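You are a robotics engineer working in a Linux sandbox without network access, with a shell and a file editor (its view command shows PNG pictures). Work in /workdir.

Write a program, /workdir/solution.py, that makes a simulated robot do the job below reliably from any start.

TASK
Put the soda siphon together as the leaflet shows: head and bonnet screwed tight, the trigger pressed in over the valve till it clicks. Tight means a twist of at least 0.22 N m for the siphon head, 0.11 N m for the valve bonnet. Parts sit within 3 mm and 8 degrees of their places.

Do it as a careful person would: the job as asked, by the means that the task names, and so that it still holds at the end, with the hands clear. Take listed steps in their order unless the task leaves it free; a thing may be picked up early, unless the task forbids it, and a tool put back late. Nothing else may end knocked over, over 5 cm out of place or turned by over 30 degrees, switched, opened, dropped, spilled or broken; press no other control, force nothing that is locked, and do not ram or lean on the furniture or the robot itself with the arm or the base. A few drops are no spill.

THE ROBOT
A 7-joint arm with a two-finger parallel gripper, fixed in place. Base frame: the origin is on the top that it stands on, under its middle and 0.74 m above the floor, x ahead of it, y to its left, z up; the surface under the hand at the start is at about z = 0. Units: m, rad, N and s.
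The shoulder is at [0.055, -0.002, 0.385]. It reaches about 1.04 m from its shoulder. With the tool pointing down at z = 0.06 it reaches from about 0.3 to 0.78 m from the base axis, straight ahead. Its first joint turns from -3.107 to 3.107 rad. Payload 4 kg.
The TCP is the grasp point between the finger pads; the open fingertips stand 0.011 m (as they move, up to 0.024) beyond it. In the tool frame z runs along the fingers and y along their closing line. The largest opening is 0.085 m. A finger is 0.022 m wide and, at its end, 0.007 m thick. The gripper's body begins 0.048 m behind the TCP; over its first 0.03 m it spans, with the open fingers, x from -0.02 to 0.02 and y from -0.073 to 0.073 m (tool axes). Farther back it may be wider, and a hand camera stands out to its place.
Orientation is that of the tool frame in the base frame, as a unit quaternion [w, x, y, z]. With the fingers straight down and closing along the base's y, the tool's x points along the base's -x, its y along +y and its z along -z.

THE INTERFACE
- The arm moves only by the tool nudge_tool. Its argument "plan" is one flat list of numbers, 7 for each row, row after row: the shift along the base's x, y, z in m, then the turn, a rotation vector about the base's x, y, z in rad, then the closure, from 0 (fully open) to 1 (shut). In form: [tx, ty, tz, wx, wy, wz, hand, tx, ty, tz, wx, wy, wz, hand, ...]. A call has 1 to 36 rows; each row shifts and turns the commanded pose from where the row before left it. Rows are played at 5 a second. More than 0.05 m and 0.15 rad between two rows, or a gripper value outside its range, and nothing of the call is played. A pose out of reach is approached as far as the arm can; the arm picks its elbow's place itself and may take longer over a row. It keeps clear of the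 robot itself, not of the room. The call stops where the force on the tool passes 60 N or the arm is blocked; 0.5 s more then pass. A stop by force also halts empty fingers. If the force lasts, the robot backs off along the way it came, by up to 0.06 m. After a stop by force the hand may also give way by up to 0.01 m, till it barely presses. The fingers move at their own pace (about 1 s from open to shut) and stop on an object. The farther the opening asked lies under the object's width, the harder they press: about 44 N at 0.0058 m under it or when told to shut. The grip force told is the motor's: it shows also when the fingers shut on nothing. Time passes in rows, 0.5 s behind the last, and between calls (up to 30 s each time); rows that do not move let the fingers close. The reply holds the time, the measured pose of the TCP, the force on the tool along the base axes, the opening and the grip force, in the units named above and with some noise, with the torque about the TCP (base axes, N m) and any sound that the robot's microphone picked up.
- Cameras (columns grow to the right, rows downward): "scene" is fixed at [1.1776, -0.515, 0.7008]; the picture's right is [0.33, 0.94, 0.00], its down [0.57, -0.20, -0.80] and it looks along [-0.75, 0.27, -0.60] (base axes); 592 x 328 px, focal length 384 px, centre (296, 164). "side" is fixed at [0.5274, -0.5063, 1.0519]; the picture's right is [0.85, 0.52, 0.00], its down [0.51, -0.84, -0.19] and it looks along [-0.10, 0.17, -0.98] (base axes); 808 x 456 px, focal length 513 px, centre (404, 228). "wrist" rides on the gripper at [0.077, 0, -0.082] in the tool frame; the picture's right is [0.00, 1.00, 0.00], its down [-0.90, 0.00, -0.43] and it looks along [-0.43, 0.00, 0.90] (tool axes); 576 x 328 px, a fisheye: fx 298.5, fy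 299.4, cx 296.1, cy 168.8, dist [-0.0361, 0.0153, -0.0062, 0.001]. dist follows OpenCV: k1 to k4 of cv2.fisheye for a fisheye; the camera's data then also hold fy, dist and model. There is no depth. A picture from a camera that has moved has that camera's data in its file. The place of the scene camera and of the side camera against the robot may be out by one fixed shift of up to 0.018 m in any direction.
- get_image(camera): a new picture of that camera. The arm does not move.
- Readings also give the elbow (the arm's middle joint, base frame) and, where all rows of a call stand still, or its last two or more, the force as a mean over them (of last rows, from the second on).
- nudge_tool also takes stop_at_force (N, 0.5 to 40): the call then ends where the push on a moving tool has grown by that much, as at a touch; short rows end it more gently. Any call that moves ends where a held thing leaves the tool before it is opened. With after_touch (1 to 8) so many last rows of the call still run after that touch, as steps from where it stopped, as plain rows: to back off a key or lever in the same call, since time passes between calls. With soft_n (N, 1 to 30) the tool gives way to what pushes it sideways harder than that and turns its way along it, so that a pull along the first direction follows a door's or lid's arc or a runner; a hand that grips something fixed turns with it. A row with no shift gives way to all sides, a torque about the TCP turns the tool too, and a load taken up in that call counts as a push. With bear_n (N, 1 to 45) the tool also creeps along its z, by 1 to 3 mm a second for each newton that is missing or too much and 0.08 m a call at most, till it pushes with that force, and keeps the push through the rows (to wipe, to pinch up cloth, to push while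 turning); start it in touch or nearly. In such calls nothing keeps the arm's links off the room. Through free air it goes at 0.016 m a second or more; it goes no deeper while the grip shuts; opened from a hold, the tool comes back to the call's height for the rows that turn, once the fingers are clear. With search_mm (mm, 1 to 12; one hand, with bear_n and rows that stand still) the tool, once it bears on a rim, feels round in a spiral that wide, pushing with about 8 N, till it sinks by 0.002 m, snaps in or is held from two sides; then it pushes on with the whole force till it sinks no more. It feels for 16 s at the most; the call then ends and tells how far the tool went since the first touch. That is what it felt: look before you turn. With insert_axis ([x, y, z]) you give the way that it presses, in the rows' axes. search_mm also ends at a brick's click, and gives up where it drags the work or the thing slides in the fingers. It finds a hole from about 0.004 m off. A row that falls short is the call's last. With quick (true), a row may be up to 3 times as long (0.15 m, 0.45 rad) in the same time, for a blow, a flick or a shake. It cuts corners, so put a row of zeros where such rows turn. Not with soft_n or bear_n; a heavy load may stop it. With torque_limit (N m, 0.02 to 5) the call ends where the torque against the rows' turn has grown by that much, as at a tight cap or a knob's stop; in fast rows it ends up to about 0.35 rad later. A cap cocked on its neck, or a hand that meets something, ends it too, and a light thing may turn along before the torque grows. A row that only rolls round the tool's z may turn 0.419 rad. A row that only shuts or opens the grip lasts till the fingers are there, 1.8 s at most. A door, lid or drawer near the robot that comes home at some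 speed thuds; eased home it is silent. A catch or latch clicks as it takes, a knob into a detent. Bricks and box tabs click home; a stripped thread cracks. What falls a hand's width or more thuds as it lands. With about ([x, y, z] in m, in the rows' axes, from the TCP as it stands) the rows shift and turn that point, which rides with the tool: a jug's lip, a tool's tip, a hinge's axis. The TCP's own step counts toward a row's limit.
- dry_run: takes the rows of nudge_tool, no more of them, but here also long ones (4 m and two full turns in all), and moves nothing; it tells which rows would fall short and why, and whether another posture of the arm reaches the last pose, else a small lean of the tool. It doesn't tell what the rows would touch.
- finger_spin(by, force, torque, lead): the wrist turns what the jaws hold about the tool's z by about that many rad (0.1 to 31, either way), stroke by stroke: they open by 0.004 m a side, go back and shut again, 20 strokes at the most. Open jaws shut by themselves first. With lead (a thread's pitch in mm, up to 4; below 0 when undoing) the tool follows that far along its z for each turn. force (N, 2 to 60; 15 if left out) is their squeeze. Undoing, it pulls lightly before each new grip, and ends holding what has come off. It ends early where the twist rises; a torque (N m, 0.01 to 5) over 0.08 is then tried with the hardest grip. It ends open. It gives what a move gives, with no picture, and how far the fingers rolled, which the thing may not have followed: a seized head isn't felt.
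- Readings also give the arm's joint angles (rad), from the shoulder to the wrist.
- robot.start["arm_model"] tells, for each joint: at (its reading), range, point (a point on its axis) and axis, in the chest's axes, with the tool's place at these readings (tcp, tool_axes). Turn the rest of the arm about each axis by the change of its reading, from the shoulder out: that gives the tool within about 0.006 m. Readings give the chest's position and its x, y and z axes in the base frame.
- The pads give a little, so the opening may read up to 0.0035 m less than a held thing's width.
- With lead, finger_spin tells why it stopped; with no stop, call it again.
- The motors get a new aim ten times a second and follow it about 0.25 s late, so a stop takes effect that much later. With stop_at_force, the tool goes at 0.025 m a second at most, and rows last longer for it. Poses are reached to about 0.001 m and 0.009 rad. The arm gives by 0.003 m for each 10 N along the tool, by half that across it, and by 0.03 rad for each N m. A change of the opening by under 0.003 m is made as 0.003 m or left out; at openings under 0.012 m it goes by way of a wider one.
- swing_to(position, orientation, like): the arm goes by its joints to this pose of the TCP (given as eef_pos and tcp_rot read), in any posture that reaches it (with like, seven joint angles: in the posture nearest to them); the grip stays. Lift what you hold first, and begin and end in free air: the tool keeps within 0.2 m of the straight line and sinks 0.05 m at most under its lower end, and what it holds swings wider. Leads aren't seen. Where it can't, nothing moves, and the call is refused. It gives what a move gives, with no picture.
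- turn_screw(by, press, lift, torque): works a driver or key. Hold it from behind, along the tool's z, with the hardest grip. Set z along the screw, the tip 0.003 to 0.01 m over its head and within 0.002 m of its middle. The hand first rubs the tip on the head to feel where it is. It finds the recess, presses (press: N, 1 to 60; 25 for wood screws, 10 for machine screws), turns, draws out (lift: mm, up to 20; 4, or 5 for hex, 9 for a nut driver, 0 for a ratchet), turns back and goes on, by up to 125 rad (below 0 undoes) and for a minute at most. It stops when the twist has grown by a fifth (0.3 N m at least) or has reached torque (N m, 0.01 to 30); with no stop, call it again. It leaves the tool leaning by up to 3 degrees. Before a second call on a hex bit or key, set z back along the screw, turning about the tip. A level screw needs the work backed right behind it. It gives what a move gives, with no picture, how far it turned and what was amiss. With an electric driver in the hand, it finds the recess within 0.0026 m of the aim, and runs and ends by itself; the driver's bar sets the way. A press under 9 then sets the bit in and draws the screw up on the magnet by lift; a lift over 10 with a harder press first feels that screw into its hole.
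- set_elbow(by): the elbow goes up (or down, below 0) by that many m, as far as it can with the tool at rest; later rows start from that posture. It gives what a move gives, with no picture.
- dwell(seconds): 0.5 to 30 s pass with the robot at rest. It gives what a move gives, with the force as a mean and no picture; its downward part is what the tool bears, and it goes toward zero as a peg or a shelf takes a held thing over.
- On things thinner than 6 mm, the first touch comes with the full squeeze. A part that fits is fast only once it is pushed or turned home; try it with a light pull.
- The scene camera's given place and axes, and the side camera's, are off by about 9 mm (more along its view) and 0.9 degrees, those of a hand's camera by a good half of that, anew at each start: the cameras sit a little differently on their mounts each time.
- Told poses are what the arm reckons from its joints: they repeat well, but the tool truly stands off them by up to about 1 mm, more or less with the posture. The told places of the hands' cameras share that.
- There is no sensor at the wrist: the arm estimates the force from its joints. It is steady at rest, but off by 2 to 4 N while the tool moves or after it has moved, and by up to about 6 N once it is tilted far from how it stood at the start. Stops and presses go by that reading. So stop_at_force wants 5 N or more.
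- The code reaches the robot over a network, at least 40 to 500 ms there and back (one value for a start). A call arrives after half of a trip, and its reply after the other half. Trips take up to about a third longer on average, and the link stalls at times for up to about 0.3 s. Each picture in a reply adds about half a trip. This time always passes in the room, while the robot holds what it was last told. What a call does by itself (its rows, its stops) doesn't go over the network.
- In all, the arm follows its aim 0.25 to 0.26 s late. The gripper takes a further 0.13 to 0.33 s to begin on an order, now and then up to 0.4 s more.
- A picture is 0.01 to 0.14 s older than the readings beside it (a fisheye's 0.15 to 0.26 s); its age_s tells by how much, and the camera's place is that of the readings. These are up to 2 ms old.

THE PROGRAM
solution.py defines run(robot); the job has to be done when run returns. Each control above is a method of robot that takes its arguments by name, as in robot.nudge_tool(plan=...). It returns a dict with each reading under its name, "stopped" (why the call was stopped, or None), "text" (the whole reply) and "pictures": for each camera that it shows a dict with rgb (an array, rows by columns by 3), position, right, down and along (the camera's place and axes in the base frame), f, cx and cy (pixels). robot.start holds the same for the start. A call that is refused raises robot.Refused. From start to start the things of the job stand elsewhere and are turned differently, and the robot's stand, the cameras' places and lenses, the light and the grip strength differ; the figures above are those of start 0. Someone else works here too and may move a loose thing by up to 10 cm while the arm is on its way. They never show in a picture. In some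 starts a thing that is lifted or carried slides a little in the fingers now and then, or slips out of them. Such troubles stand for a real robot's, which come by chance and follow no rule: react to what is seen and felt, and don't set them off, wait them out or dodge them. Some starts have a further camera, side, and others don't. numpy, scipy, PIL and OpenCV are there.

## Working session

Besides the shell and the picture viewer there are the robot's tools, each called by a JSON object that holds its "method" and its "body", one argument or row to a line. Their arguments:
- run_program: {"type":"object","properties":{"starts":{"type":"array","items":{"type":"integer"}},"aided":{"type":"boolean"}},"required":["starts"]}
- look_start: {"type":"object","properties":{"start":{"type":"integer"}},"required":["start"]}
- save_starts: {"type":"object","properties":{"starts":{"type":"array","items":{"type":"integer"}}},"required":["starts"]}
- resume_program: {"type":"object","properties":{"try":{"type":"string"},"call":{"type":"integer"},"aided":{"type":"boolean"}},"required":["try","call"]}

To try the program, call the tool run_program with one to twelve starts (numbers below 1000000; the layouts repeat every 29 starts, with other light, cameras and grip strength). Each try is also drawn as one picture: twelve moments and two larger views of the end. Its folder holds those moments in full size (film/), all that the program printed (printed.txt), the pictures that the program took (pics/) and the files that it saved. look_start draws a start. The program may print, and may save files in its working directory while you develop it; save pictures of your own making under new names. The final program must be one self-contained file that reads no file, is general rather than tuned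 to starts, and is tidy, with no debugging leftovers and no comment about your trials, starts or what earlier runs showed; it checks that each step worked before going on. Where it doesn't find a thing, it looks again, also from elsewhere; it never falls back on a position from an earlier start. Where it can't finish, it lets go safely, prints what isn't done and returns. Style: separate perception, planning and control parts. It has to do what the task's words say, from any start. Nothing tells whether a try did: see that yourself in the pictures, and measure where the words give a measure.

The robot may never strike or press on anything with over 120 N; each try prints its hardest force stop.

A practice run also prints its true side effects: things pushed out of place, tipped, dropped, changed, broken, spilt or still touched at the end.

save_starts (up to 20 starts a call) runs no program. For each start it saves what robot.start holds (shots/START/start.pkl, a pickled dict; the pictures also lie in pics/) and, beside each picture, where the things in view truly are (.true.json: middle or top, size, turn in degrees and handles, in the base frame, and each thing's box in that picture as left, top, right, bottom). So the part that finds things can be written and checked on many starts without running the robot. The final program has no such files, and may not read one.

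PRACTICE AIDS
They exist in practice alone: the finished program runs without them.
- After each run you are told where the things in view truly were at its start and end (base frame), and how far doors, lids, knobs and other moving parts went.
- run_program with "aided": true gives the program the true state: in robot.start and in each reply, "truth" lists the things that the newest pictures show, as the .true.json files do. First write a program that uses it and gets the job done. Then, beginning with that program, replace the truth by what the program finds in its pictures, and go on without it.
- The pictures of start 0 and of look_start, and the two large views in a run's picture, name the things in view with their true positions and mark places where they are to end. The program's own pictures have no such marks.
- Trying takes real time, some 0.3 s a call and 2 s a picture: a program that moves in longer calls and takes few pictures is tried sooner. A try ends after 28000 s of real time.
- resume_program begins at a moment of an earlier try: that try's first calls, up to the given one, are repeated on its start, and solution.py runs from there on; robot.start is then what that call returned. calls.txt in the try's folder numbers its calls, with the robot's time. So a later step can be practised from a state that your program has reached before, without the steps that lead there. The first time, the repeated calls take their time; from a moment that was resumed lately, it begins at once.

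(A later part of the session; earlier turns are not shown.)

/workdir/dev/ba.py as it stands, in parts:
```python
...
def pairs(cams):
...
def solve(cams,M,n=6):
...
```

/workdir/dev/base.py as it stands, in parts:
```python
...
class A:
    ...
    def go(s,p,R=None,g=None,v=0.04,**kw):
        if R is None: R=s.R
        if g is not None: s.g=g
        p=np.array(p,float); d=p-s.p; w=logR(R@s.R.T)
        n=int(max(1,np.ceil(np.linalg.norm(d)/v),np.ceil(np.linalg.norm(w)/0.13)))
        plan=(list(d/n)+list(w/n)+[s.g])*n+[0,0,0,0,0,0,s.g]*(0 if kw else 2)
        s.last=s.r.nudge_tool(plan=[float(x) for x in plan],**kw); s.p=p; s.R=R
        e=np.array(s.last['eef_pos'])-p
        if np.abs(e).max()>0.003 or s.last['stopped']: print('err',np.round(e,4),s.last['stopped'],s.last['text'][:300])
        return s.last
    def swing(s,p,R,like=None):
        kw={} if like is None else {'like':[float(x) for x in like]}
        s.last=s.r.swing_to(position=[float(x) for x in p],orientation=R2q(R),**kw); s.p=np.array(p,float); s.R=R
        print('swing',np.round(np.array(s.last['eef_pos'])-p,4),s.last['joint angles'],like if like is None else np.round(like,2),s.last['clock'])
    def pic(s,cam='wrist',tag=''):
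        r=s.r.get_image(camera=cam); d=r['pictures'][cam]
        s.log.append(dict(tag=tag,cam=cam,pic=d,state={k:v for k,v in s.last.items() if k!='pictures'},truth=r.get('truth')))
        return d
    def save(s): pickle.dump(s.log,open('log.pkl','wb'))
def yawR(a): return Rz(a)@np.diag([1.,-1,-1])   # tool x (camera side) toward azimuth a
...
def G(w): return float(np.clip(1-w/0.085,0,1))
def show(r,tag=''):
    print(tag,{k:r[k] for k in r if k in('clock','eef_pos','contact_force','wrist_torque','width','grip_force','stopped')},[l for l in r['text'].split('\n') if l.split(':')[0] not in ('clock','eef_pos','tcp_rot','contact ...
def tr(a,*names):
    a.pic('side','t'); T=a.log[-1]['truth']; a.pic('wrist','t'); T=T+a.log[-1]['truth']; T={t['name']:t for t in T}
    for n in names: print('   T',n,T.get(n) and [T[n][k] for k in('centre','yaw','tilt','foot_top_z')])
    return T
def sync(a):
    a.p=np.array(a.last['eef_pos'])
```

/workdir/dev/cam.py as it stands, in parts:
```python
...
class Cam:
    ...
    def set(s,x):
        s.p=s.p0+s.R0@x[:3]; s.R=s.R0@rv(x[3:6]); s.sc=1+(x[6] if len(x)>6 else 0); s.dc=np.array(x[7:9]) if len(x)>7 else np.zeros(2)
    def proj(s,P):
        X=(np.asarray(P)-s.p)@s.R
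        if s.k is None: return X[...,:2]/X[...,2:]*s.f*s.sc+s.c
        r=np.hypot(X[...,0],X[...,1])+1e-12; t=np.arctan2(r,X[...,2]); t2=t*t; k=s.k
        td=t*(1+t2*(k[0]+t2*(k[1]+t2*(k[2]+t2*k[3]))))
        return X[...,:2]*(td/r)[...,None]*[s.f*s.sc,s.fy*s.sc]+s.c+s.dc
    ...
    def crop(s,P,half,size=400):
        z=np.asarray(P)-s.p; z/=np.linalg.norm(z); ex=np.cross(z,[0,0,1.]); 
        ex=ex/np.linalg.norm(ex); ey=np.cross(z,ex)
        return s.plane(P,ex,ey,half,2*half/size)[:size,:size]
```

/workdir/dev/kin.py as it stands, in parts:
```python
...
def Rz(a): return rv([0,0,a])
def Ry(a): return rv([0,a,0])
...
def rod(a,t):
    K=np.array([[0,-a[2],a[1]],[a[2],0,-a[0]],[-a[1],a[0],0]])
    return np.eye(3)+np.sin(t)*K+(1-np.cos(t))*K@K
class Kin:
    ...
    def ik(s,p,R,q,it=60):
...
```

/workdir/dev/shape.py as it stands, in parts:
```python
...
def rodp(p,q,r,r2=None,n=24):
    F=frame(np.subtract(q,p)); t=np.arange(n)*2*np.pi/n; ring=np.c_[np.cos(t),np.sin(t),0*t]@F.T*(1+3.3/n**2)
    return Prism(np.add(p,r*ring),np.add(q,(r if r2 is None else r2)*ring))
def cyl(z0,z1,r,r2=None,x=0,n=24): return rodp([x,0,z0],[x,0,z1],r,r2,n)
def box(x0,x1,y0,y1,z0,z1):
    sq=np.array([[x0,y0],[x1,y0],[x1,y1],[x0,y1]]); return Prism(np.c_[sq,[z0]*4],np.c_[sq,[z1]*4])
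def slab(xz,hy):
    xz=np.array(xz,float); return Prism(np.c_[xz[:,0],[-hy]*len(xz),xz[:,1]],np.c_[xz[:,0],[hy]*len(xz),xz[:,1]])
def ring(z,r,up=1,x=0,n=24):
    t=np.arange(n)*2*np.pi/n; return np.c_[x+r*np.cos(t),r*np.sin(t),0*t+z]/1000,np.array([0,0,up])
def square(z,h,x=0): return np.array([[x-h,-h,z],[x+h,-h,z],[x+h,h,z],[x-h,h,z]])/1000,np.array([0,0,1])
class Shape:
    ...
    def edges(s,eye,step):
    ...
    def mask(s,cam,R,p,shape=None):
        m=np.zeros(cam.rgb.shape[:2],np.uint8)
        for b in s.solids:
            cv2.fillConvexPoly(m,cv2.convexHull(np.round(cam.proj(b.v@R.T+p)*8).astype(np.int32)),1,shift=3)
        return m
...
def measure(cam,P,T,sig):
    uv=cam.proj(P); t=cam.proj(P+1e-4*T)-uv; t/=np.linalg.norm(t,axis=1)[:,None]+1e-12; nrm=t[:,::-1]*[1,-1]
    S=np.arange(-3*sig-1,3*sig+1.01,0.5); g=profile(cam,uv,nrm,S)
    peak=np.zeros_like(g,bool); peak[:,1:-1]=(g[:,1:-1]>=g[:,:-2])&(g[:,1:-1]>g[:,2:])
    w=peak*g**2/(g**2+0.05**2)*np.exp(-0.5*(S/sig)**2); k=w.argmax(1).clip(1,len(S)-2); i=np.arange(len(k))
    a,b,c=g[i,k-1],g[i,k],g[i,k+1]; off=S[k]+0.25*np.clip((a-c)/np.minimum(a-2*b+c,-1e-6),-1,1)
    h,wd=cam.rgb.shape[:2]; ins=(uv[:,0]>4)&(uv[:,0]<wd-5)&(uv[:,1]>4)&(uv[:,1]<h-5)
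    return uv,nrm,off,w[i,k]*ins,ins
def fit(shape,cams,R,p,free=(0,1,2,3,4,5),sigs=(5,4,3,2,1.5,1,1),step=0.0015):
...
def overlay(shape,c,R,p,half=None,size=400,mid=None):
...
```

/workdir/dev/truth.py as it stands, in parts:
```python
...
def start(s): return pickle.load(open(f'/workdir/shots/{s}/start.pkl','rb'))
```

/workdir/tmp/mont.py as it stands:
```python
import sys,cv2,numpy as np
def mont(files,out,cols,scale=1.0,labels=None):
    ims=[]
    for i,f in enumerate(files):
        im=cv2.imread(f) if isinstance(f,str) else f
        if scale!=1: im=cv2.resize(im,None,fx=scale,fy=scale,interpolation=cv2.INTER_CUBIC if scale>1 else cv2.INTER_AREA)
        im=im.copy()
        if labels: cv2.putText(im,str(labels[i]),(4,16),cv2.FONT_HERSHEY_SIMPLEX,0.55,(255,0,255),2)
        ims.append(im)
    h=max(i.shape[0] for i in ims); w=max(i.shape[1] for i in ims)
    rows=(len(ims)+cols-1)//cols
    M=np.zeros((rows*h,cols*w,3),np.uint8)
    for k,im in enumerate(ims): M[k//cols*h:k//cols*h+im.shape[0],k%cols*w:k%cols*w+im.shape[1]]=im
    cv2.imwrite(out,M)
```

```bash
cd /workdir; python3 - <<'E'
import re
s=open('dev/base.py').read()
s=s.replace("print('err',np.round(e,4),s.last['stopped'],s.last['text'][:300])","(kw or print('err',np.round(e,4),str(s.last['stopped'])[:80]))")
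i=s.index("def show"); j=s.index("def tr(")
s=s[:i]+'''def show(r,tag=''):
    print(tag,*[r.get(k) for k in ('clock','eef_pos','contact_force','wrist_torque','width','grip_force')],[l.replace("the commanded pose now lies on the row's line, as far along as the tool got",'').replace('the force on the tool changed by as much as was asked','force') for l in r['text'].split('\\n') if l.split(':')[0] not in ('clock','eef_pos','tcp_rot','contact_force','mean force','wrist_torque','width','grip_force','joint angles','elbow','chest position','chest axes',"joints allow a turn about the tool's z of")])
'''+s[j:]
open('dev/base.py','w').write(s)
E
grep -E "^(touch| \{|grip|lift|in)" runs/005_start8/printed.txt | grep -v grip_force: | sed -E "s/'stopped': [^,]*,//; s/as far along as the tool got//; s/\[\"stopped.*//; s/'//g; s/contact_force|eef_pos|wrist_torque|grip_force|clock//g" | head -24
cat > tmp/v2.py <<'E'
import sys,pickle; sys.path[:0]=['tmp','dev']
from mont import *
from cam import *
L=pickle.load(open('runs/005_start8/log.pkl','rb'))
W=[e for e in L if e['cam']=='wrist']
print([(i,e['tag']) for i,e in enumerate(W)])
sel=[(i,[.607,-.341,.007],.055) for i in (6,9,13,15,16)]+[(i,[.608,-.193,.011],.03) for i in (17,19)]
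ims=[Cam(W[i]['pic']).crop(P,h,328)[...,::-1] for i,P,h in sel]
ims+=[W[i]['pic']['rgb'][:,132:460,::-1] for i in (20,22,26,28,30,32,34,35)]
mont(ims,'tmp/m1.png',5)
E
python3 tmp/v2.py
```

```text
touch 0.0 0.024889366317441083 { ", : 96.8, : [0.5494, -0.4206, 0.0237], : [0.7, 1.0, 0.6], : [-0.29, 0.31, -0.05], width: 0.0, : 25.6} 
 { : 98.0, : [0.5495, -0.4207, 0.0237], : [0.8, 1.0, 0.4], : [-0.3, 0.3, -0.04], width: 0.0, : 25.6} []
 { : 99.4, : [0.5498, -0.4202, 0.0439], : [0.0, -0.2, -0.7], : [-0.09, 0.05, -0.16], width: 0.0, : 25.9} []
touch 0.015 0.025040774889547215 { ", : 105.7, : [0.5506, -0.4202, 0.0242], : [0.8, 0.3, 0.7], : [-0.13, 0.11, 0.01], width: 0.0148, : 0.0} 
 { : 106.9, : [0.5506, -0.4203, 0.0242], : [1.0, 0.1, 0.2], : [-0.13, 0.1, 0.01], width: 0.0148, : 0.1} []
 { : 108.2, : [0.5505, -0.42, 0.0441], : [0.6, 1.0, -1.1], : [-0.12, 0.12, -0.01], width: 0.0148, : 0.1} []
touch 0.03 0.024199644126987135 { ", : 114.2, : [0.5494, -0.4203, 0.0234], : [0.1, -0.1, -0.1], : [0.01, 0.11, 0.17], width: 0.03, : 0.2} 
 { : 115.5, : [0.5494, -0.4203, 0.0234], : [0.4, -0.3, -0.6], : [0.0, 0.11, 0.18], width: 0.03, : 0.1} []
 { : 116.8, : [0.5495, -0.42, 0.0438], : [0.7, 0.1, -0.7], : [-0.22, 0.12, 0.06], width: 0.03, : 0.1} []
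touch 0.05 0.02144529913846492 { ", : 123.0, : [0.5503, -0.4197, 0.0207], : [-0.5, 0.3, 0.2], : [-0.18, -0.04, 0.14], width: 0.0499, : 0.2} 
 { : 124.2, : [0.5503, -0.4197, 0.0207], : [-0.4, 0.1, -0.1], : [-0.17, -0.04, 0.14], width: 0.0499, : 0.1} []
 { : 125.5, : [0.5502, -0.4195, 0.0407], : [1.2, 0.6, -1.3], : [-0.27, 0.32, 0.03], width: 0.0499, : 0.0} []
touch 0.085 0.010972665730671169 { ", : 133.5, : [0.5497, -0.4201, 0.0107], : [0.7, 1.2, 1.1], : [-0.23, 0.16, 0.13], width: 0.085, : 0.3} 
 { : 134.8, : [0.5498, -0.4202, 0.0107], : [0.9, 0.9, 0.6], : [-0.23, 0.16, 0.13], width: 0.085, : 0.3} []
 { : 136.1, : [0.5495, -0.4199, 0.0303], : [0.1, 0.2, -0.6], : [-0.14, 0.12, 0.0], width: 0.0846, : 0.1} []
grip { : 145.6, : [0.208, -0.3041, 0.1562], : [0.3, 1.4, -2.3], : [-0.38, 0.03, -0.07], width: 0.0129, : 29.9} []
 { : 146.9, : [0.208, -0.3041, 0.1562], : [0.4, 1.4, -2.2], : [-0.38, 0.04, -0.06], width: 0.0129, : 30.3} []
lift { : 149.3, : [0.2076, -0.3042, 0.3301], : [0.7, 0.5, -0.6], : [-0.03, 0.25, -0.14], width: 0.0129, : 30.4} []
in { : 158.7, : [0.5003, -0.2396, 0.1994], : [1.7, 0.0, 0.9], : [-0.24, 0.34, 0.04], width: 0.0125, : 29.1} []
in { ", : 161.6, : [0.4997, -0.2399, 0.1844], : [0.2, 0.1, 0.0], : [-0.39, 0.08, 0.13], width: 0.0125, : 29.7} 
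 { : 164.0, : [0.4998, -0.2399, 0.1844], : [0.2, 0.4, -0.4], : [-0.38, 0.07, 0.12], width: 0.0304, : 0.1} []
grip { : 175.3, : [0.2652, -0.3237, 0.0477], : [1.3, 0.5, -0.7], : [-0.28, 0.38, 0.0], width: 0.0269, : 8.1} []
 { : 176.6, : [0.2652, -0.3237, 0.0477], : [1.3, 0.6, -0.6], : [-0.29, 0.38, 0.0], width: 0.0269, : 8.4} []
lift { : 179.2, : [0.2651, -0.3229, 0.2602], : [0.6, 0.8, -2.2], : [-0.16, 0.32, 0.02], width: 0.0269, : 8.0} []
[(0, 'neck'), (1, 'neck'), (2, 'neck'), (3, 'neck'), (4, 'neck'), (5, 'neck'), (6, 'trigger'), (7, 'trigger'), (8, 'trigger'), (9, 'trigger'), (10, 'trigger'), (11, 'trigger'), (12, 'trigger'), (13, 'trigger'), (14, 'trigger'), (15, 'trigger'), (16, 'trigger'), (17, 'bonnet'), (18, 'bonnet'), (19, 'bonnet'), (20, 'fing0.0'), (21, 'fing0.015'), (22, 'fing0.03'), (23, 'fing0.05'), (24, 'fing0.085'), (25, 'pre'), (26, 'held tube'), (27, 'held tube'), (28, 'held tube'), (29, 't'), (30, 't'), (31, 'pre'), (32, 'held seal'), (33, 'held seal'), (34, 'held seal'), (35, 't'), (36, 't')]
```

View /workdir/tmp/m1.png

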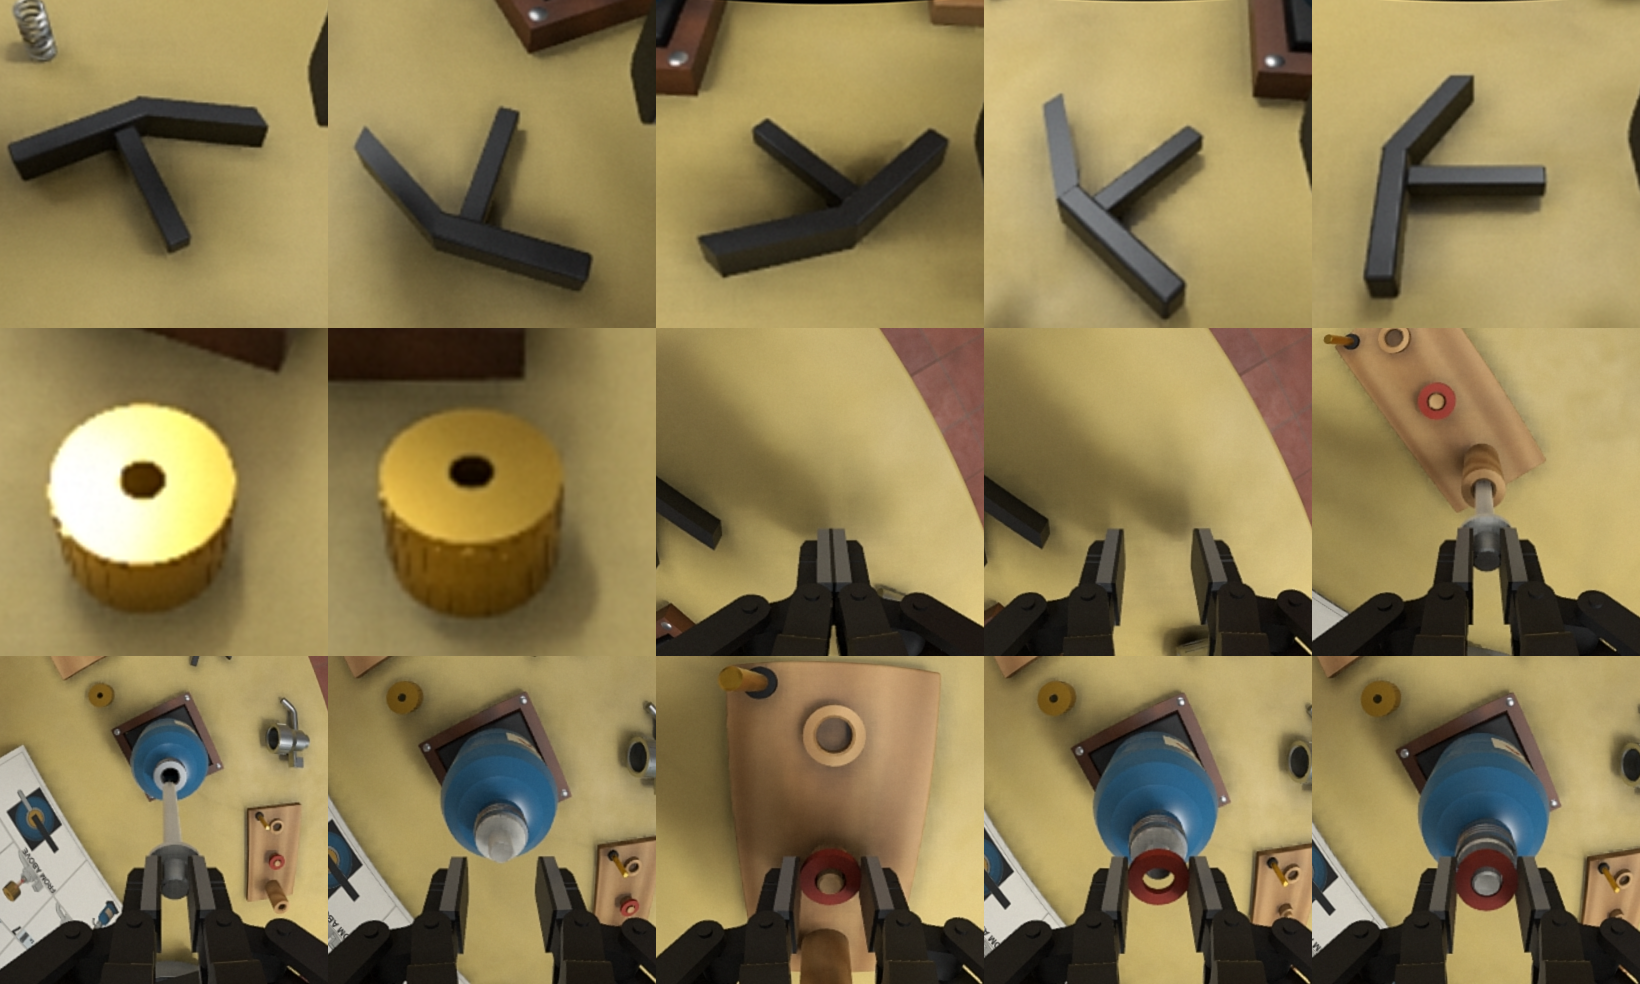

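```bash
cd /workdir; cat > dev/dims.py <<'E'
from shape import *
def m_bottle(d): return Shape([cyl(d['nz'],155,d['nr'],n=32),cyl(d['s2'],d['nz'],d['r2'],d['r3'],n=32),cyl(d['s1'],d['s2'],d['r1'],d['r2'],n=32),cyl(8,d['s1'],d['r1'],n=32),box(-d['ho'],d['ho'],-d['ho'],d['ho'],0,d['hh'])],[ring(155,d['bore'],n=32),square(d['hh'],d['hi'])])
D_bottle=dict(nz=137,nr=15,s2=126,r2=29,r3=15,s1=108,r1=38,ho=56,hh=14,bore=9,hi=45)
def m_trig(d):
    a=np.arctan2(d['drop'],d['hl']-d['k'])
    return Shape([box(-d['p'],d['p'],-d['py'],d['py'],0,d['z0']),box(-d['k'],d['nose'],-7,7,d['z0'],55),slab([[-d['k'],55],[-d['k'],d['z0']],[-d['hl'],d['z0']-d['drop']],[-d['hl'],55-d['drop']]],7)])
D_trig=dict(p=3.5,py=3.5,z0=47,k=6,nose=40,hl=44,drop=17)
def m_head(d): return Shape([cyl(0,d['z1'],d['r1'],n=32),cyl(d['z1'],d['z2'],d['r1'],d['r2'],n=32),cyl(d['z2'],d['z3'],d['r2']),cyl(d['z3'],58,d['r3']),rodp([10,0,d['sz']],[d['sx'],0,d['sz2']],d['sr'],n=12),rodp([d['sx'],0,d['sz2']],[d['ex'],0,d['ez']],d['sr'],n=12),
  box(-d['x1'],-12,-d['hy'],d['hy'],d['pz0'],d['pz1']),box(-d['x1'],-d['x0'],-d['hy'],d['hy'],d['pz1'],d['top'])],[ring(0,d['b0'],-1),ring(58,d['b1']),square(d['top'],d['sq'],-(d['x0']+d['x1'])/2)])
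D_head=dict(z1=21,r1=20.5,z2=31,r2=13,z3=48,r3=9,sz=38,sz2=38,sx=41,sr=4,ex=55,ez=22,x1=43,x0=28,hy=7.5,pz0=31,pz1=35,top=49,b0=16,b1=7,sq=4)
def m_bon(d): return Shape([cyl(0,d['h'],d['r'],n=32)],[ring(d['h'],d['b'])])
D_bon=dict(h=22,r=15.5,b=4)
def score(sh,cams,R,p):
    t=[]
    for c in cams:
        P,T,sil=sh.edges(R.T@(c.p-p),0.001); uv,n,off,w,ins=measure(c,P@R.T+p,T@R.T,0.9); t.append(w[ins])
    return np.concatenate(t).mean()
def tune(mk,d,cams,R,p,free,steps=(1,1,0.5,0.5,0.25)):
    d=dict(d)
    for st in steps:
        R,p,_=fit(mk(d),cams,R,p,free,sigs=(2,1,1)); best=score(mk(d),cams,R,p)
        for k in d:
            for sg in (1,-1):
                while True:
                    e=dict(d); e[k]+=sg*st; s=score(mk(e),cams,R,p)
                    if s>best+2e-4: best,d=s,e
                    else: break
    print(round(best,3),d); return d,R,p
def calib(items,cams,x,sigs=(4,3,2,1.5,1,1)):
    """items: list of [shape,R,p,free,cam indices]"""
    for sig in sigs:
        n=6+6*len(items); H=np.zeros((n,n)); g=np.zeros(n)
        for c in cams: c.set(x)
        for k,(sh,R,p,free,idx) in enumerate(items):
            for i in idx:
                c=cams[i]; P,T,sil=sh.edges(R.T@(c.p-p),0.0015); Q=P@R.T; P=Q+p
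                uv,nrm,off,w,ins=measure(c,P,T@R.T,sig)
                G=np.stack([np.sum((c.proj(P+1e-5*e)-uv)*nrm,1)/1e-5 for e in np.eye(3)],1); J=np.zeros((len(P),n))
                J[:,:3]=-G@c.R0; J[:,3:6]=-np.cross(P-c.p,G)@c.R; J[:,6+6*k:12+6*k]=np.c_[G,np.cross(Q,G)]
                H+=J.T@(J*w[:,None]); g+=J.T@(w*off)
        f=list(range(6))+[6+6*k+j for k,it in enumerate(items) for j in it[3]]; dx=np.zeros(n)
        dx[f]=np.linalg.solve((H+np.diag(([1e5]*3+[1e3]*3)*(1+len(items))))[np.ix_(f,f)],g[f]); x=x+dx[:6]
        for k,it in enumerate(items): it[2]=it[2]+dx[6+6*k:9+6*k]; it[1]=rv(dx[9+6*k:12+6*k])@it[1]
    for c in cams: c.set(x)
    return x
E
cat > tmp/f2.py <<'E'
import sys,pickle; sys.path[:0]=['tmp','dev']
from mont import *
from dims import *
import ba
np.set_printoptions(precision=4,suppress=True)
L=pickle.load(open('runs/005_start8/log.pkl','rb'))
C=[Cam(e['pic']) for e in L if e['cam']=='wrist']
M=ba.pairs(C[:20]); x,e=ba.solve(C[:20],M); print(x,np.median(np.abs(e)))
I=np.eye(3); Rt=Rz(np.radians(50))@Rx(np.pi/2)
items=[[m_bottle(D_bottle),I,np.array([.5,-.24,0]),(0,1,5),list(range(6))+[9,13,17,19]],[m_trig(D_trig),Rt,np.array([.607,-.341,.007])-Rt@[-.002,0,.0275],(0,1,5),range(6,17)],[m_bon(D_bon),I,np.array([.608,-.193,0]),(0,1),range(17,20)]]
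x=calib(items,C,x,(8,6,6,4,4,3,2,2,1,1)); print(x,[it[2] for it in items])
D=[D_bottle,D_trig,D_bon]; MK=[m_bottle,m_trig,m_bon]
for rep in range(2):
    for k in range(3):
        it=items[k]; D[k],it[1],it[2]=tune(MK[k],D[k],[C[i] for i in it[4]],it[1],it[2],it[3]); it[0]=MK[k](D[k])
    x=calib(items,C,x,(2,1,1)); print(x,[it[2] for it in items])
pickle.dump(x,open('tmp/x8.pkl','wb'))
ims=[overlay(items[0][0],C[i],*items[0][1:3],half=0.075) for i in (0,1,4)]+[overlay(items[1][0],C[i],*items[1][1:3]) for i in (6,9,13,16)]+[overlay(items[2][0],C[i],*items[2][1:3]) for i in (17,)]
mont(ims,'tmp/m1.png',4)
L=pickle.load(open('runs/004_start0/log.pkl','rb'))
C=[Cam(e['pic']) for e in L if e['cam']=='wrist']
x=np.array([-0.0044,-0.0041,0.0045,-0.0065,-0.004,0.0049])
R=Rot.from_euler('ZYX',[146,10,99],degrees=True).as_matrix()
items=[[items[0][0],I,np.array([.45,-.24,0]),(0,1,5),list(range(19,27))],[m_head(D_head),R,np.array([0.6623,-0.3341,0.0249]),range(6),range(27,40)]]
d=D_head
for rep in range(2):
    x=calib(items,C,x); print(x,[it[2] for it in items]); it=items[1]
    d,it[1],it[2]=tune(m_head,d,C[27:40],it[1],it[2],it[3]); it[0]=m_head(d)
print(it[2],Rot.from_matrix(it[1]).as_euler('ZYX',degrees=True))
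E
time python3 tmp/f2.py
```

```text
[-0.004   0.0031 -0.0013  0.0034  0.0003  0.0037] 0.7148386482732009
[-0.0047  0.0011 -0.0015 -0.0153  0.0049  0.0004] [array([ 0.5001, -0.2402,  0.    ]), array([ 0.5871, -0.3203,  0.007 ]), array([ 0.608 , -0.1929,  0.    ])]
0.513 {'nz': 137.5, 'nr': 15, 's2': 126, 'r2': 29, 'r3': 15, 's1': 105.75, 'r1': 41.25, 'ho': 56.5, 'hh': 13.0, 'bore': 9, 'hi': 43.75}
0.622 {'p': 3.75, 'py': 3.5, 'z0': 46.5, 'k': 8.75, 'nose': 38.5, 'hl': 37.75, 'drop': 17}
0.683 {'h': 22.25, 'r': 16.0, 'b': 3.75}
[-0.0048  0.0012 -0.0018 -0.0146  0.0056  0.0006] [array([ 0.5001, -0.2402,  0.    ]), array([ 0.5875, -0.3213,  0.007 ]), array([ 0.6079, -0.1928,  0.    ])]
0.542 {'nz': 137.5, 'nr': 15, 's2': 127.0, 'r2': 26.0, 'r3': 14.5, 's1': 105.5, 'r1': 41.25, 'ho': 56.5, 'hh': 13.0, 'bore': 9, 'hi': 44.0}
0.633 {'p': 3.75, 'py': 3.5, 'z0': 46.5, 'k': 8.75, 'nose': 38.0, 'hl': 37.0, 'drop': 17}
0.699 {'h': 22.0, 'r': 16.0, 'b': 3.75}
[-0.0048  0.0013 -0.0017 -0.0136  0.0055  0.0009] [array([ 0.5001, -0.2402,  0.    ]), array([ 0.5875, -0.3214,  0.007 ]), array([ 0.6078, -0.1928,  0.    ])]
[-0.0042 -0.0061  0.007  -0.019  -0.0037  0.0064] [array([ 0.4499, -0.24  ,  0.    ]), array([ 0.6623, -0.3342,  0.0239])]/workdir/dev/shape.py:8: RuntimeWarning: invalid value encountered in divide
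  on=np.vstack([a,a[:1],b[:1]]); N/=np.linalg.norm(N,axis=1)[:,None]; N*=np.sign(np.sum(N*(on-mid),1))[:,None]
Traceback (most recent call last):
  File "/workdir/tmp/f2.py", line 28, in <module>
    d,it[1],it[2]=tune(m_head,d,C[27:40],it[1],it[2],it[3]); it[0]=m_head(d)
                  ~~~~^^^^^^^^^^^^^^^^^^^^^^^^^^^^^^^^^^^^^
  File "/workdir/dev/dims.py", line 25, in tune
    e=dict(d); e[k]+=sg*st; s=score(mk(e),cams,R,p)
                              ~~~~~^^^^^^^^^^^^^^^^
  File "/workdir/dev/dims.py", line 16, in score
    P,T,sil=sh.edges(R.T@(c.p-p),0.001); uv,n,off,w,ins=measure(c,P@R.T+p,T@R.T,0.9); t.append(w[ins])
                                                        ~~~~~~~^^^^^^^^^^^^^^^^^^^^^
  File "/workdir/dev/shape.py", line 61, in measure
    S=np.arange(-3*sig-1,3*sig+1.01,0.5); g=profile(cam,uv,nrm,S)
                                            ~~~~~~~^^^^^^^^^^^^^^
  File "/workdir/dev/shape.py", line 57, in profile
    a,b=[cv2.remap(smooth(cam),*(g+k*0.7*nrm[:,None].astype(np.float32)).transpose(2,0,1),cv2.INTER_CUBIC,borderMode=cv2.BORDER_REPLICATE) for k in (1,-1)]
         ~~~~~~~~~^^^^^^^^^^^^^^^^^^^^^^^^^^^^^^^^^^^^^^^^^^^^^^^^^^^^^^^^^^^^^^^^^^^^^^^^^^^^^^^^^^^^^^^^^^^^^^^^^^^^^^^^^^^^^^^^^^^^^^^^
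cv2.error: OpenCV(4.12.0) /io/opencv/modules/imgproc/src/imgwarp.cpp:1703: error: (-215:Assertion failed) !_map1.empty() in function 'remap'


real	0m27.247s
user	0m27.500s
sys	0m0.264s
```

View /workdir/tmp/m1.png

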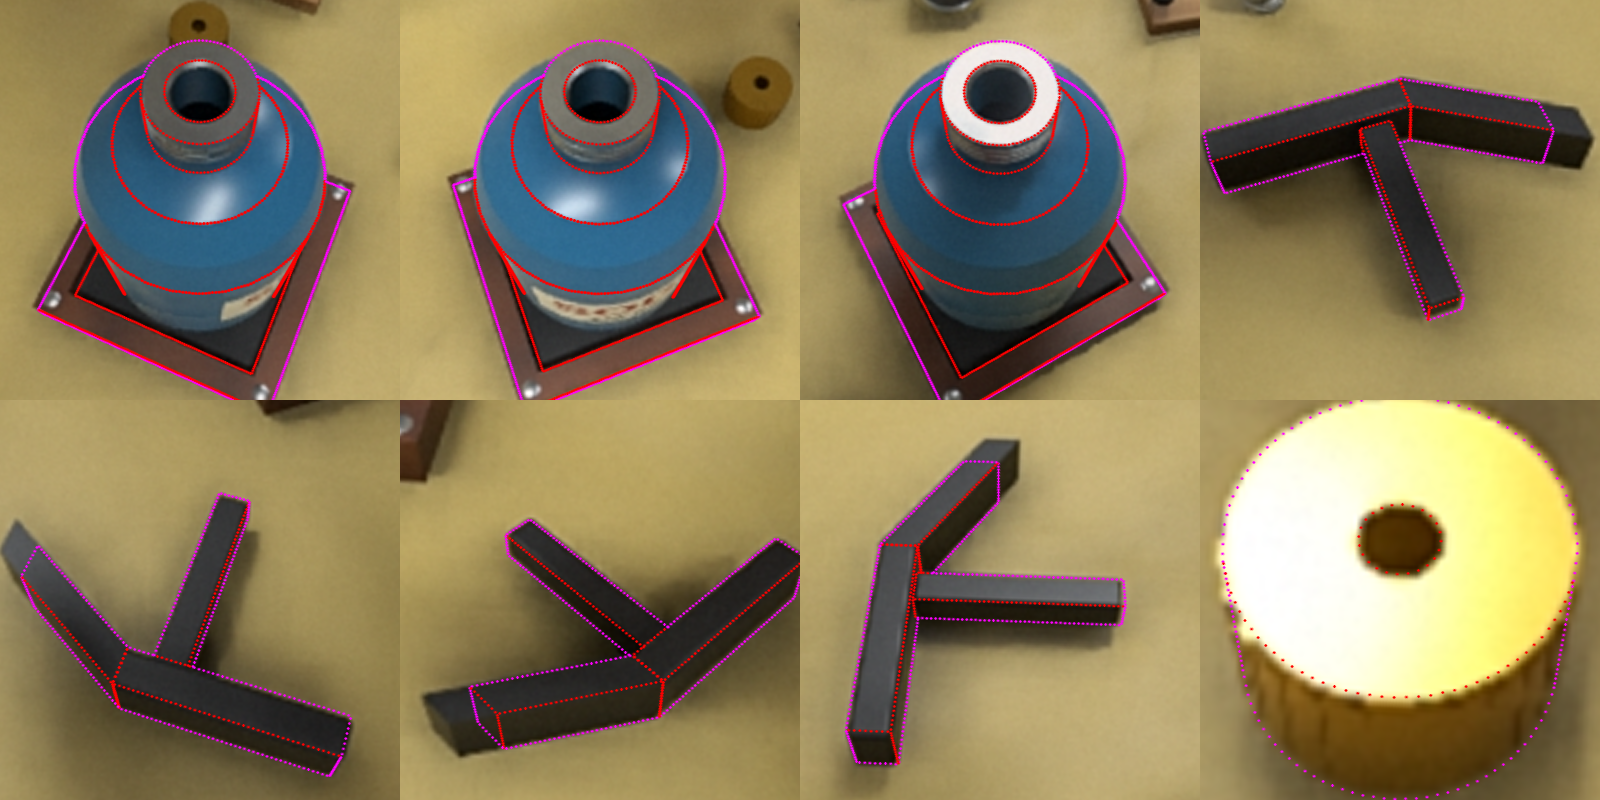

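```bash
cd /workdir; cat > dev/ba2.py <<'E'
from dims import *
import itertools
NECK=Shape([cyl(138,155,15,n=32)],[ring(155,9,n=32)])
BLOB=Shape([cyl(0,160,48)])
def feats(c,B):
    g=cv2.cvtColor(c.rgb,cv2.COLOR_RGB2GRAY)
    m=np.full(g.shape,255,np.uint8); m[215:,60:225]=0; m[215:,385:530]=0; m[:70,:45]=0;m[:70,-45:]=0; m[-70:,:45]=0;m[-70:,-45:]=0
    m[BLOB.mask(c,np.eye(3),B)>0]=0
    kp,de=cv2.SIFT_create(contrastThreshold=0.015,enable_precise_upscale=True).detectAndCompute(g,m)
    k=[i for i,q in enumerate(kp) if q.size<12]
    return np.array([kp[i].pt for i in k]),de[k]
def epi(a,b,ra,rb):
    ra,rb=ra@a.R.T,rb@b.R.T; t=b.p-a.p; t/=np.linalg.norm(t)
    na,nb=np.cross(t,ra),np.cross(t,rb)
    return 300*np.sum(na*rb,1)/np.sqrt(np.sum(na*na,1)+np.sum(nb*nb,1))
def pairs(cams,B):
    F=[feats(c,B) for c in cams]; M=[]; bf=cv2.BFMatcher()
    rays=[c.ray(f[0])@c.R for c,f in zip(cams,F)]
    for i,j in itertools.combinations(range(len(cams)),2):
        if np.linalg.norm(cams[i].p-cams[j].p)<0.02 or min(len(F[i][0]),len(F[j][0]))<2: continue
        m=[(a.queryIdx,a.trainIdx) for a,b in bf.knnMatch(F[i][1],F[j][1],k=2) if a.distance<0.7*b.distance and a.distance<220]
        if len(m)<4: continue
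        m=np.array(m); ua,ub=rays[i][m[:,0]],rays[j][m[:,1]]
        ok=np.abs(epi(cams[i],cams[j],ua,ub))<20
        if ok.sum()>=4: M.append((i,j,ua[ok],ub[ok]))
    return M
def calib2(items,cams,M,x,sigs=(8,6,4,3,2,1.5,1,1,1),we=0.1):
    def E(x):
        for c in cams: c.set(x)
        return np.concatenate([epi(cams[i],cams[j],a,b) for i,j,a,b in M])
    for sig in sigs:
        n=6+6*len(items); H=np.zeros((n,n)); g=np.zeros(n)
        J=np.stack([E(x+1e-5*d) for d in np.eye(6)],1); e=E(x); J=(J-e[:,None])/1e-5; w=1/(1+(e/(0.6*sig))**2)
        H[:6,:6]=J.T@(J*w[:,None]); g[:6]=-J.T@(w*e)
        for k,(sh,R,p,free,idx) in enumerate(items):
            for i in idx:
                c=cams[i]; P,T,sil=sh.edges(R.T@(c.p-p),0.0015); Q=P@R.T; P=Q+p
                uv,nrm,off,w,ins=measure(c,P,T@R.T,sig); w=w*we
                G=np.stack([np.sum((c.proj(P+1e-5*e)-uv)*nrm,1)/1e-5 for e in np.eye(3)],1); J=np.zeros((len(P),n))
                J[:,:3]=-G@c.R0; J[:,3:6]=-np.cross(P-c.p,G)@c.R; J[:,6+6*k:12+6*k]=np.c_[G,np.cross(Q,G)]
                H+=J.T@(J*w[:,None]); g+=J.T@(w*off)
        f=list(range(6))+[6+6*k+j for k,it in enumerate(items) for j in it[3]]; dx=np.zeros(n)
        dx[f]=np.linalg.solve((H+np.diag(([1e4]*3+[1e3]*3)*(1+len(items))))[np.ix_(f,f)],g[f]); x=x+dx[:6]
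        for k,it in enumerate(items): it[2]=it[2]+dx[6+6*k:9+6*k]; it[1]=rv(dx[9+6*k:12+6*k])@it[1]
    e=E(x); print('calib',x,len(e),np.median(np.abs(e)),[it[2] for it in items])
    return x
E
python3 - <<'E'
s=open('/workdir/dev/dims.py').read()
s=s.replace("    d=dict(d)\n","    d=dict(d); d0=dict(d)\n").replace("if s>best+2e-4:","if s>best+2e-4 and abs(e[k]-d0[k])<2.6:").replace("nose=40,hl=44,drop=17","nose=38,hl=46,drop=21").replace("k=6,","k=8,")
s=s.replace("cyl(d['s1'],d['s2'],d['r1'],d['r2'],n=32),cyl(8,d['s1'],d['r1'],n=32)","cyl(d['s1'],d['s2'],d['r1'],d['r2'],n=32),cyl(d['s0'],d['s1'],d['r0'],d['r1'],n=32),cyl(8,d['s0'],d['r0'],n=32)").replace("s2=126,r2=29,r3=15,s1=108,r1=38,ho=56,hh=14","s2=130,r2=28,r3=15,s1=116,r1=38,s0=102,r0=41,ho=57,hh=13")
open('/workdir/dev/dims.py','w').write(s)
E
cat > tmp/f3.py <<'E'
import sys,pickle,glob,json; sys.path[:0]=['tmp','dev']
from mont import *
from ba2 import *
np.set_printoptions(precision=4,suppress=True)
L=pickle.load(open('runs/005_start8/log.pkl','rb'))
C=[Cam(e['pic']) for e in L if e['cam']=='wrist'][:20]+[Cam(pickle.load(open('shots/8/start.pkl','rb'))['pictures']['wrist'])]
I=np.eye(3); B=np.array([.5,-.24,0]); M=pairs(C,B)
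x=calib2([],C,M,np.zeros(6))
items=[[NECK,I,B,(0,1,2),range(6)]]
x=calib2(items,C,M,x); items[0][2][2]=0; items[0][3]=(0,1)
x=calib2(items,C,M,x)
pickle.dump(x,open('tmp/x8.pkl','wb'))
Rt=Rz(np.radians(50))@Rx(np.pi/2)
d,R,p=tune(m_bottle,D_bottle,[C[i] for i in list(range(6))+[9,13,17,19]],I,items[0][2],(0,1,5))
ims=[overlay(m_bottle(d),C[i],R,p,half=0.075) for i in (0,4)]
d,R,p=tune(m_trig,D_trig,C[6:17],Rt,np.array([0.5875,-0.3214,0.007]),(0,1,2,5)); print(p)
ims+=[overlay(m_trig(d),C[i],R,p) for i in (9,13)]
L=pickle.load(open('runs/004_start0/log.pkl','rb'))
C=[Cam(e['pic']) for e in L if e['cam']=='wrist']; C[:3]=C[3:6]
for f in sorted(glob.glob('runs/003_start0/pics/*wrist.png')):
    d=json.load(open(f[:-3]+'json')); d['rgb']=cv2.imread(f)[...,::-1].copy(); C.append(Cam(d))
B=np.array([.45,-.24,0]); M=pairs(C,B)
x=calib2([],C,M,np.zeros(6))
items=[[NECK,I,B,(0,1,2),range(19,25)]]
x=calib2(items,C,M,x); items[0][2][2]=0; items[0][3]=(0,1)
x=calib2(items,C,M,x)
R=Rot.from_euler('ZYX',[146,10,99],degrees=True).as_matrix()
d,R,p=tune(m_head,D_head,C[27:40],R,np.array([0.6623,-0.3341,0.0249]),range(6))
print(p,Rot.from_matrix(R).as_euler('ZYX',degrees=True))
ims+=[overlay(m_head(d),C[i],R,p) for i in (27,29,35,39)]
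mont(ims,'tmp/m1.png',4)
E
time python3 tmp/f3.py
```

```text
calib [-0.0038  0.012  -0.0204  0.0033 -0.0003  0.0037] 779 0.5195288696014089 []
calib [-0.0038  0.0115 -0.0197  0.003  -0.0004  0.004 ] 779 0.5395771583354911 [array([ 0.5   , -0.2404,  0.0051])]
calib [-0.0038  0.0092 -0.0151  0.003  -0.0004  0.0039] 779 0.543701367015644 [array([ 0.5001, -0.2404,  0.    ])]
0.405 {'nz': 138, 'nr': 14.75, 's2': 129, 'r2': 25.5, 'r3': 14, 's1': 118.5, 'r1': 40.5, 's0': 104.25, 'r0': 42.75, 'ho': 59, 'hh': 14, 'bore': 11, 'hi': 46}
0.319 {'p': 4.25, 'py': 2.0, 'z0': 46.5, 'k': 9, 'nose': 38.75, 'hl': 43.5, 'drop': 21}
[ 0.5878 -0.3214  0.0062]
calib [-0.0038 -0.0039  0.0045 -0.006  -0.0058  0.004 ] 3403 0.33533033241943844 []
calib [-0.004  -0.0039  0.0044 -0.0062 -0.0055  0.0041] 3403 0.33688781223987685 [array([ 0.4499, -0.2399,  0.0013])]
calib [-0.004  -0.0045  0.005  -0.0065 -0.0052  0.0037] 3403 0.34245318807723757 [array([ 0.4499, -0.24  ,  0.    ])]
0.396 {'z1': 20.5, 'r1': 20.5, 'z2': 30.75, 'r2': 14.5, 'z3': 47.5, 'r3': 8.5, 'sz': 37.75, 'sz2': 38.5, 'sx': 41, 'sr': 2.5, 'ex': 53.5, 'ez': 21, 'x1': 40.5, 'x0': 25.5, 'hy': 6.5, 'pz0': 30.5, 'pz1': 35.25, 'top': 47.5, 'b0': 15.75, 'b1': 6, 'sq': 5.5}
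[ 0.6624 -0.3338  0.0241] [145.3045  11.98    98.741 ]
real	0m28.601s
user	0m29.575s
sys	0m0.312s
```

View /workdir/tmp/m1.png

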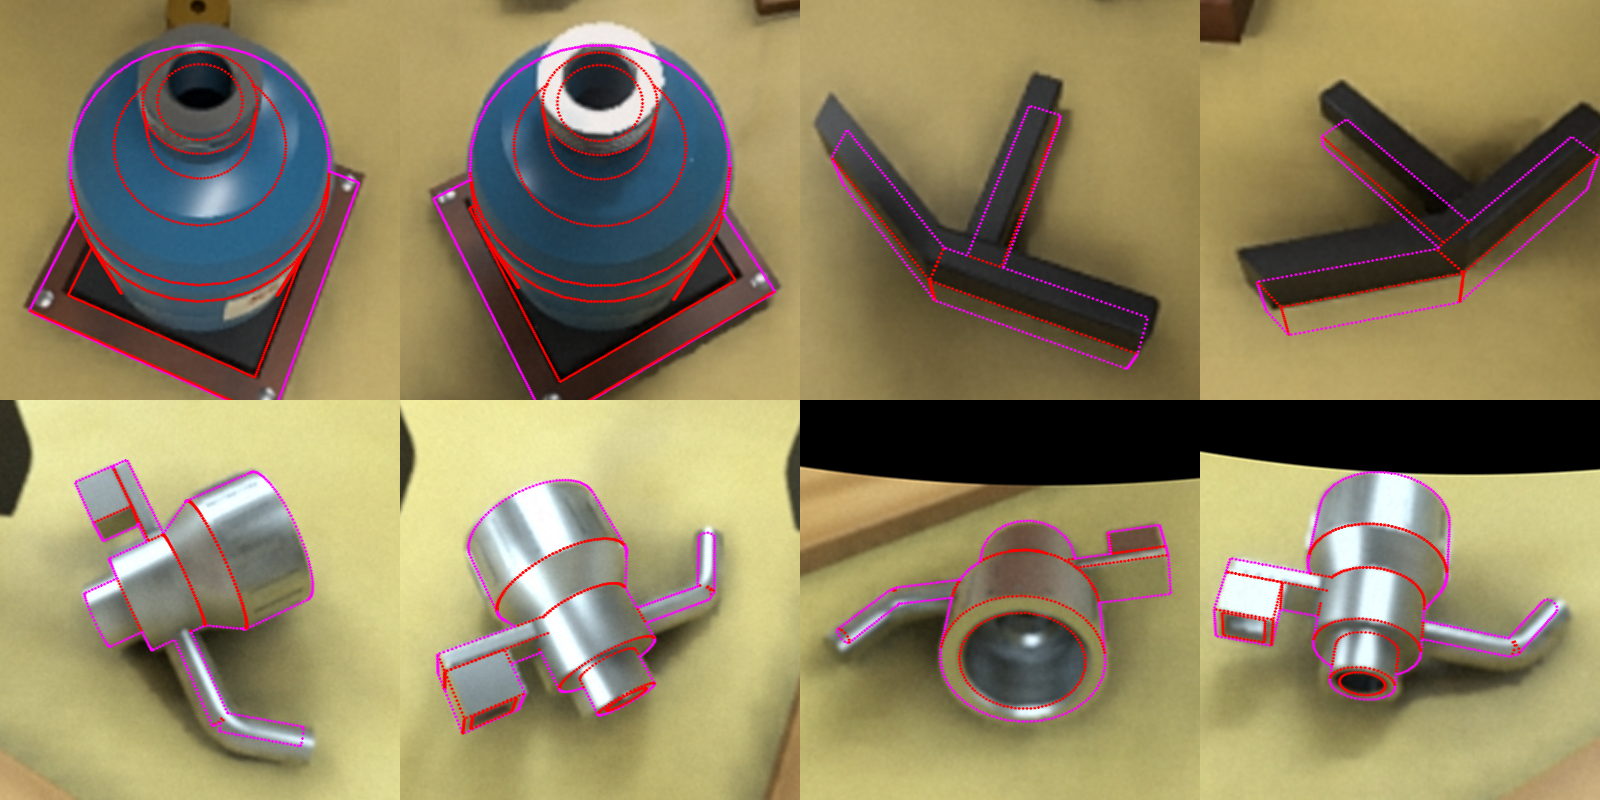

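```bash
cd /workdir; cat >> dev/kin.py <<'E'
def seeds(p,R,swivels=(0,)):
    S=np.array([0.06,0,0.385]); L1,L2=0.4208,0.3144; W=np.asarray(p)-0.3095*R[:,2]; d=np.linalg.norm(W-S); out=[]
    if not 0.25<d<L1+L2-0.003: return out
    n=(W-S)/d; up=np.array([0,0,1.])-n[2]*n; up/=np.linalg.norm(up); along=(L1**2-L2**2+d*d)/(2*d)
    for sw in swivels:
        e=(along*n+np.sqrt(L1**2-along**2)*(rod(n,sw)@up)); f=W-S-e
        q1=np.arctan2(e[1],e[0]); q2=np.arccos(e[2]/L1)
        if np.cos(q1-np.arctan2(n[1],n[0]))<-0.2: q1=(q1+2*np.pi)%(2*np.pi)-np.pi; q2=-q2
        A=Rz(q1)@Ry(q2); g=A.T@f; q3=-np.arctan2(g[1],g[0]); q4=np.arccos(np.clip(g[2]/L2,-1,1))
        a,b,c=Rot.from_matrix((A@Rz(-q3)@Ry(q4)).T@R@Rz(np.pi)).as_euler('ZYZ')
        wrap=lambda t:(t+np.pi)%(2*np.pi)-np.pi
        out+=[np.array([q1,q2,q3,q4,-a,b,-c]),np.array([q1,q2,q3,q4,wrap(np.pi-a),-b,wrap(np.pi-c)])]
    return out
E
cat >> dev/base.py <<'E'
def sols(a,p,R,sw=(0,0.5,-0.5,1,-1)):
    o=[]
    for s in seeds(p,R,sw):
        q,ok=a.k.ik(np.array(p),R,s)
        if ok and np.min(np.minimum(q-a.k.lim[:,0],a.k.lim[:,1]-q))>0.1: o.append(q)
    return o
E
python3 - <<'E'
import sys; sys.path.insert(0,'/workdir/dev')
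from base import *
np.set_printoptions(precision=2,suppress=True)
class X: start=pickle.load(open('/workdir/shots/8/start.pkl','rb'))
a=A(X)
Rh=Rot.from_euler('ZYX',[-25,11,99.5],degrees=True).as_matrix(); ph=np.array([.453,-.408,.016])-Rh@[0.008,0,0.029]; print(ph)
al=np.radians(70)
for sg in (1,-1):
    z=-np.array([0,np.sin(al),np.cos(al)]); y=np.array([sg,0,0.]); Rg=np.c_[np.cross(y,z),y,z]; pg=np.array([0,0,0.011])-z*0.014
    print(sg,'pick',Rh@Rg[:,0],ph+Rh@pg,[q for q in sols(a,ph+Rh@pg,Rh@Rg,(0,))])
    for yaw in range(0,360,30):
        R=Rz(np.radians(yaw)); print(yaw,sols(a,np.array([.5,-.24,.16])+R@pg,R@Rg,(0,)))
E
```

```text
[ 0.46 -0.38  0.02]
1 pick [0.45 0.75 0.48] [ 0.45 -0.4   0.03] [array([-0.98,  1.36,  0.  ,  0.81, -0.35,  1.42,  2.19]), array([-0.98,  1.36,  0.  ,  0.81,  2.79, -1.42, -0.95])]
0 [array([0.14, 1.07, 0.  , 1.83, 1.35, 1.27, 0.25]), array([ 0.14,  1.07,  0.  ,  1.83, -1.79, -1.27, -2.89])]
30 [array([ 0.08,  1.07,  0.  ,  2.33,  2.09,  1.34, -0.24]), array([ 0.08,  1.07,  0.  ,  2.33, -1.05, -1.34,  2.9 ])]
60 []
90 [array([-1.06,  1.09,  0.  ,  2.37, -2.16,  1.39,  0.27]), array([-1.06,  1.09,  0.  ,  2.37,  0.99, -1.39, -2.87])]
120 [array([-1.15,  1.06,  0.  ,  1.88, -1.4 ,  1.25, -0.21]), array([-1.15,  1.06,  0.  ,  1.88,  1.74, -1.25,  2.93])]
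150 [array([-1.05,  1.21,  0.  ,  1.3 , -0.95,  1.58, -0.54]), array([-1.05,  1.21,  0.  ,  1.3 ,  2.19, -1.58,  2.6 ])]
180 []
210 []
240 []
270 []
300 []
330 [array([0.04, 1.23, 0.  , 1.24, 0.92, 1.62, 0.56]), array([ 0.04,  1.23,  0.  ,  1.24, -2.22, -1.62, -2.58])]
-1 pick [-0.45 -0.75 -0.48] [ 0.45 -0.4   0.03] [array([-0.98,  1.36,  0.  ,  0.81, -0.35,  1.42, -0.95]), array([-0.98,  1.36,  0.  ,  0.81,  2.79, -1.42,  2.19])]
0 [array([ 0.14,  1.07,  0.  ,  1.83,  1.35,  1.27, -2.89]), array([ 0.14,  1.07,  0.  ,  1.83, -1.79, -1.27,  0.25])]
30 [array([0.08, 1.07, 0.  , 2.33, 2.09, 1.34, 2.9 ]), array([ 0.08,  1.07,  0.  ,  2.33, -1.05, -1.34, -0.24])]
60 []
90 [array([-1.06,  1.09,  0.  ,  2.37, -2.16,  1.39, -2.87]), array([-1.06,  1.09,  0.  ,  2.37,  0.99, -1.39,  0.27])]
120 [array([-1.15,  1.06,  0.  ,  1.88, -1.4 ,  1.25,  2.93]), array([-1.15,  1.06,  0.  ,  1.88,  1.74, -1.25, -0.21])]
150 [array([-1.05,  1.21,  0.  ,  1.3 , -0.95,  1.58,  2.6 ]), array([-1.05,  1.21,  0.  ,  1.3 ,  2.19, -1.58, -0.54])]
180 []
210 []
240 []
270 []
300 []
330 [array([ 0.04,  1.23,  0.  ,  1.24,  0.92,  1.62, -2.58]), array([ 0.04,  1.23,  0.  ,  1.24, -2.22, -1.62,  0.56])]
```

```bash
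cd /workdir; cat > solution.py <<'E'
import sys; sys.path.insert(0,'/workdir/dev')
from base import *
def run(robot):
    print(robot.start.keys())
    a=A(robot); a.g=G(0.045); B=np.array([.5,-.24,0])
    for yw in (-0.45,1.1,-0.45):
        a.go([B[0],B[1],0.21],yawR(yw),g=G(0.0165))
        show(a.go([B[0],B[1],0.18],stop_at_force=8,v=0.003),'press'); sync(a)
        tr(a,'dip tube','neck seal')
        a.go([B[0],B[1],0.21])
    Rh=Rot.from_euler('ZYX',[-25,11,99.5],degrees=True).as_matrix(); ph=np.array([.453,-.408,.016])-Rh@[0.0065,0,0.029]
    al=np.radians(70); z=-np.array([0,np.sin(al),np.cos(al)]); y=np.array([1,0,0.]); Rg=np.c_[np.cross(y,z),y,z]; pg=np.array([0,0,0.011])-z*0.012
    p=ph+Rh@pg; R=Rh@Rg
    a.go([B[0],B[1],0.3],g=G(0.056))
    a.swing(p-0.1*R[:,2]+[0,0,0.1],R,sols(a,p-0.1*R[:,2]+[0,0,0.1],R)[0])
    a.go(p-0.05*R[:,2]); a.pic('wrist','pre')
    show(a.go(p,stop_at_force=6,v=0.005),'at'); a.pic('wrist','pre')
    show(a.go(p,g=1),'grip'); a.pic('wrist','held'); tr(a,'siphon head')
    a.go(p+[0,0,0.25]); a.pic('wrist','held')
    Rf=Rz(np.radians(120)); p=B+[0,0,0.2]+Rf@pg; R=Rf@Rg
    a.swing(p+[0,0,0.1],R,sols(a,p+[0,0,0.1],R)[0]); show(a.last)
    a.go(p); tr(a,'siphon head')
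    a.go(p-[0,0,0.02]); tr(a,'siphon head')
    show(a.go(p-[0,0,0.06],stop_at_force=6,v=0.003),'set'); sync(a); tr(a,'siphon head','neck seal','dip tube')
    a.pic('scene')
    a.save()
E
```

```text
(no output)
```

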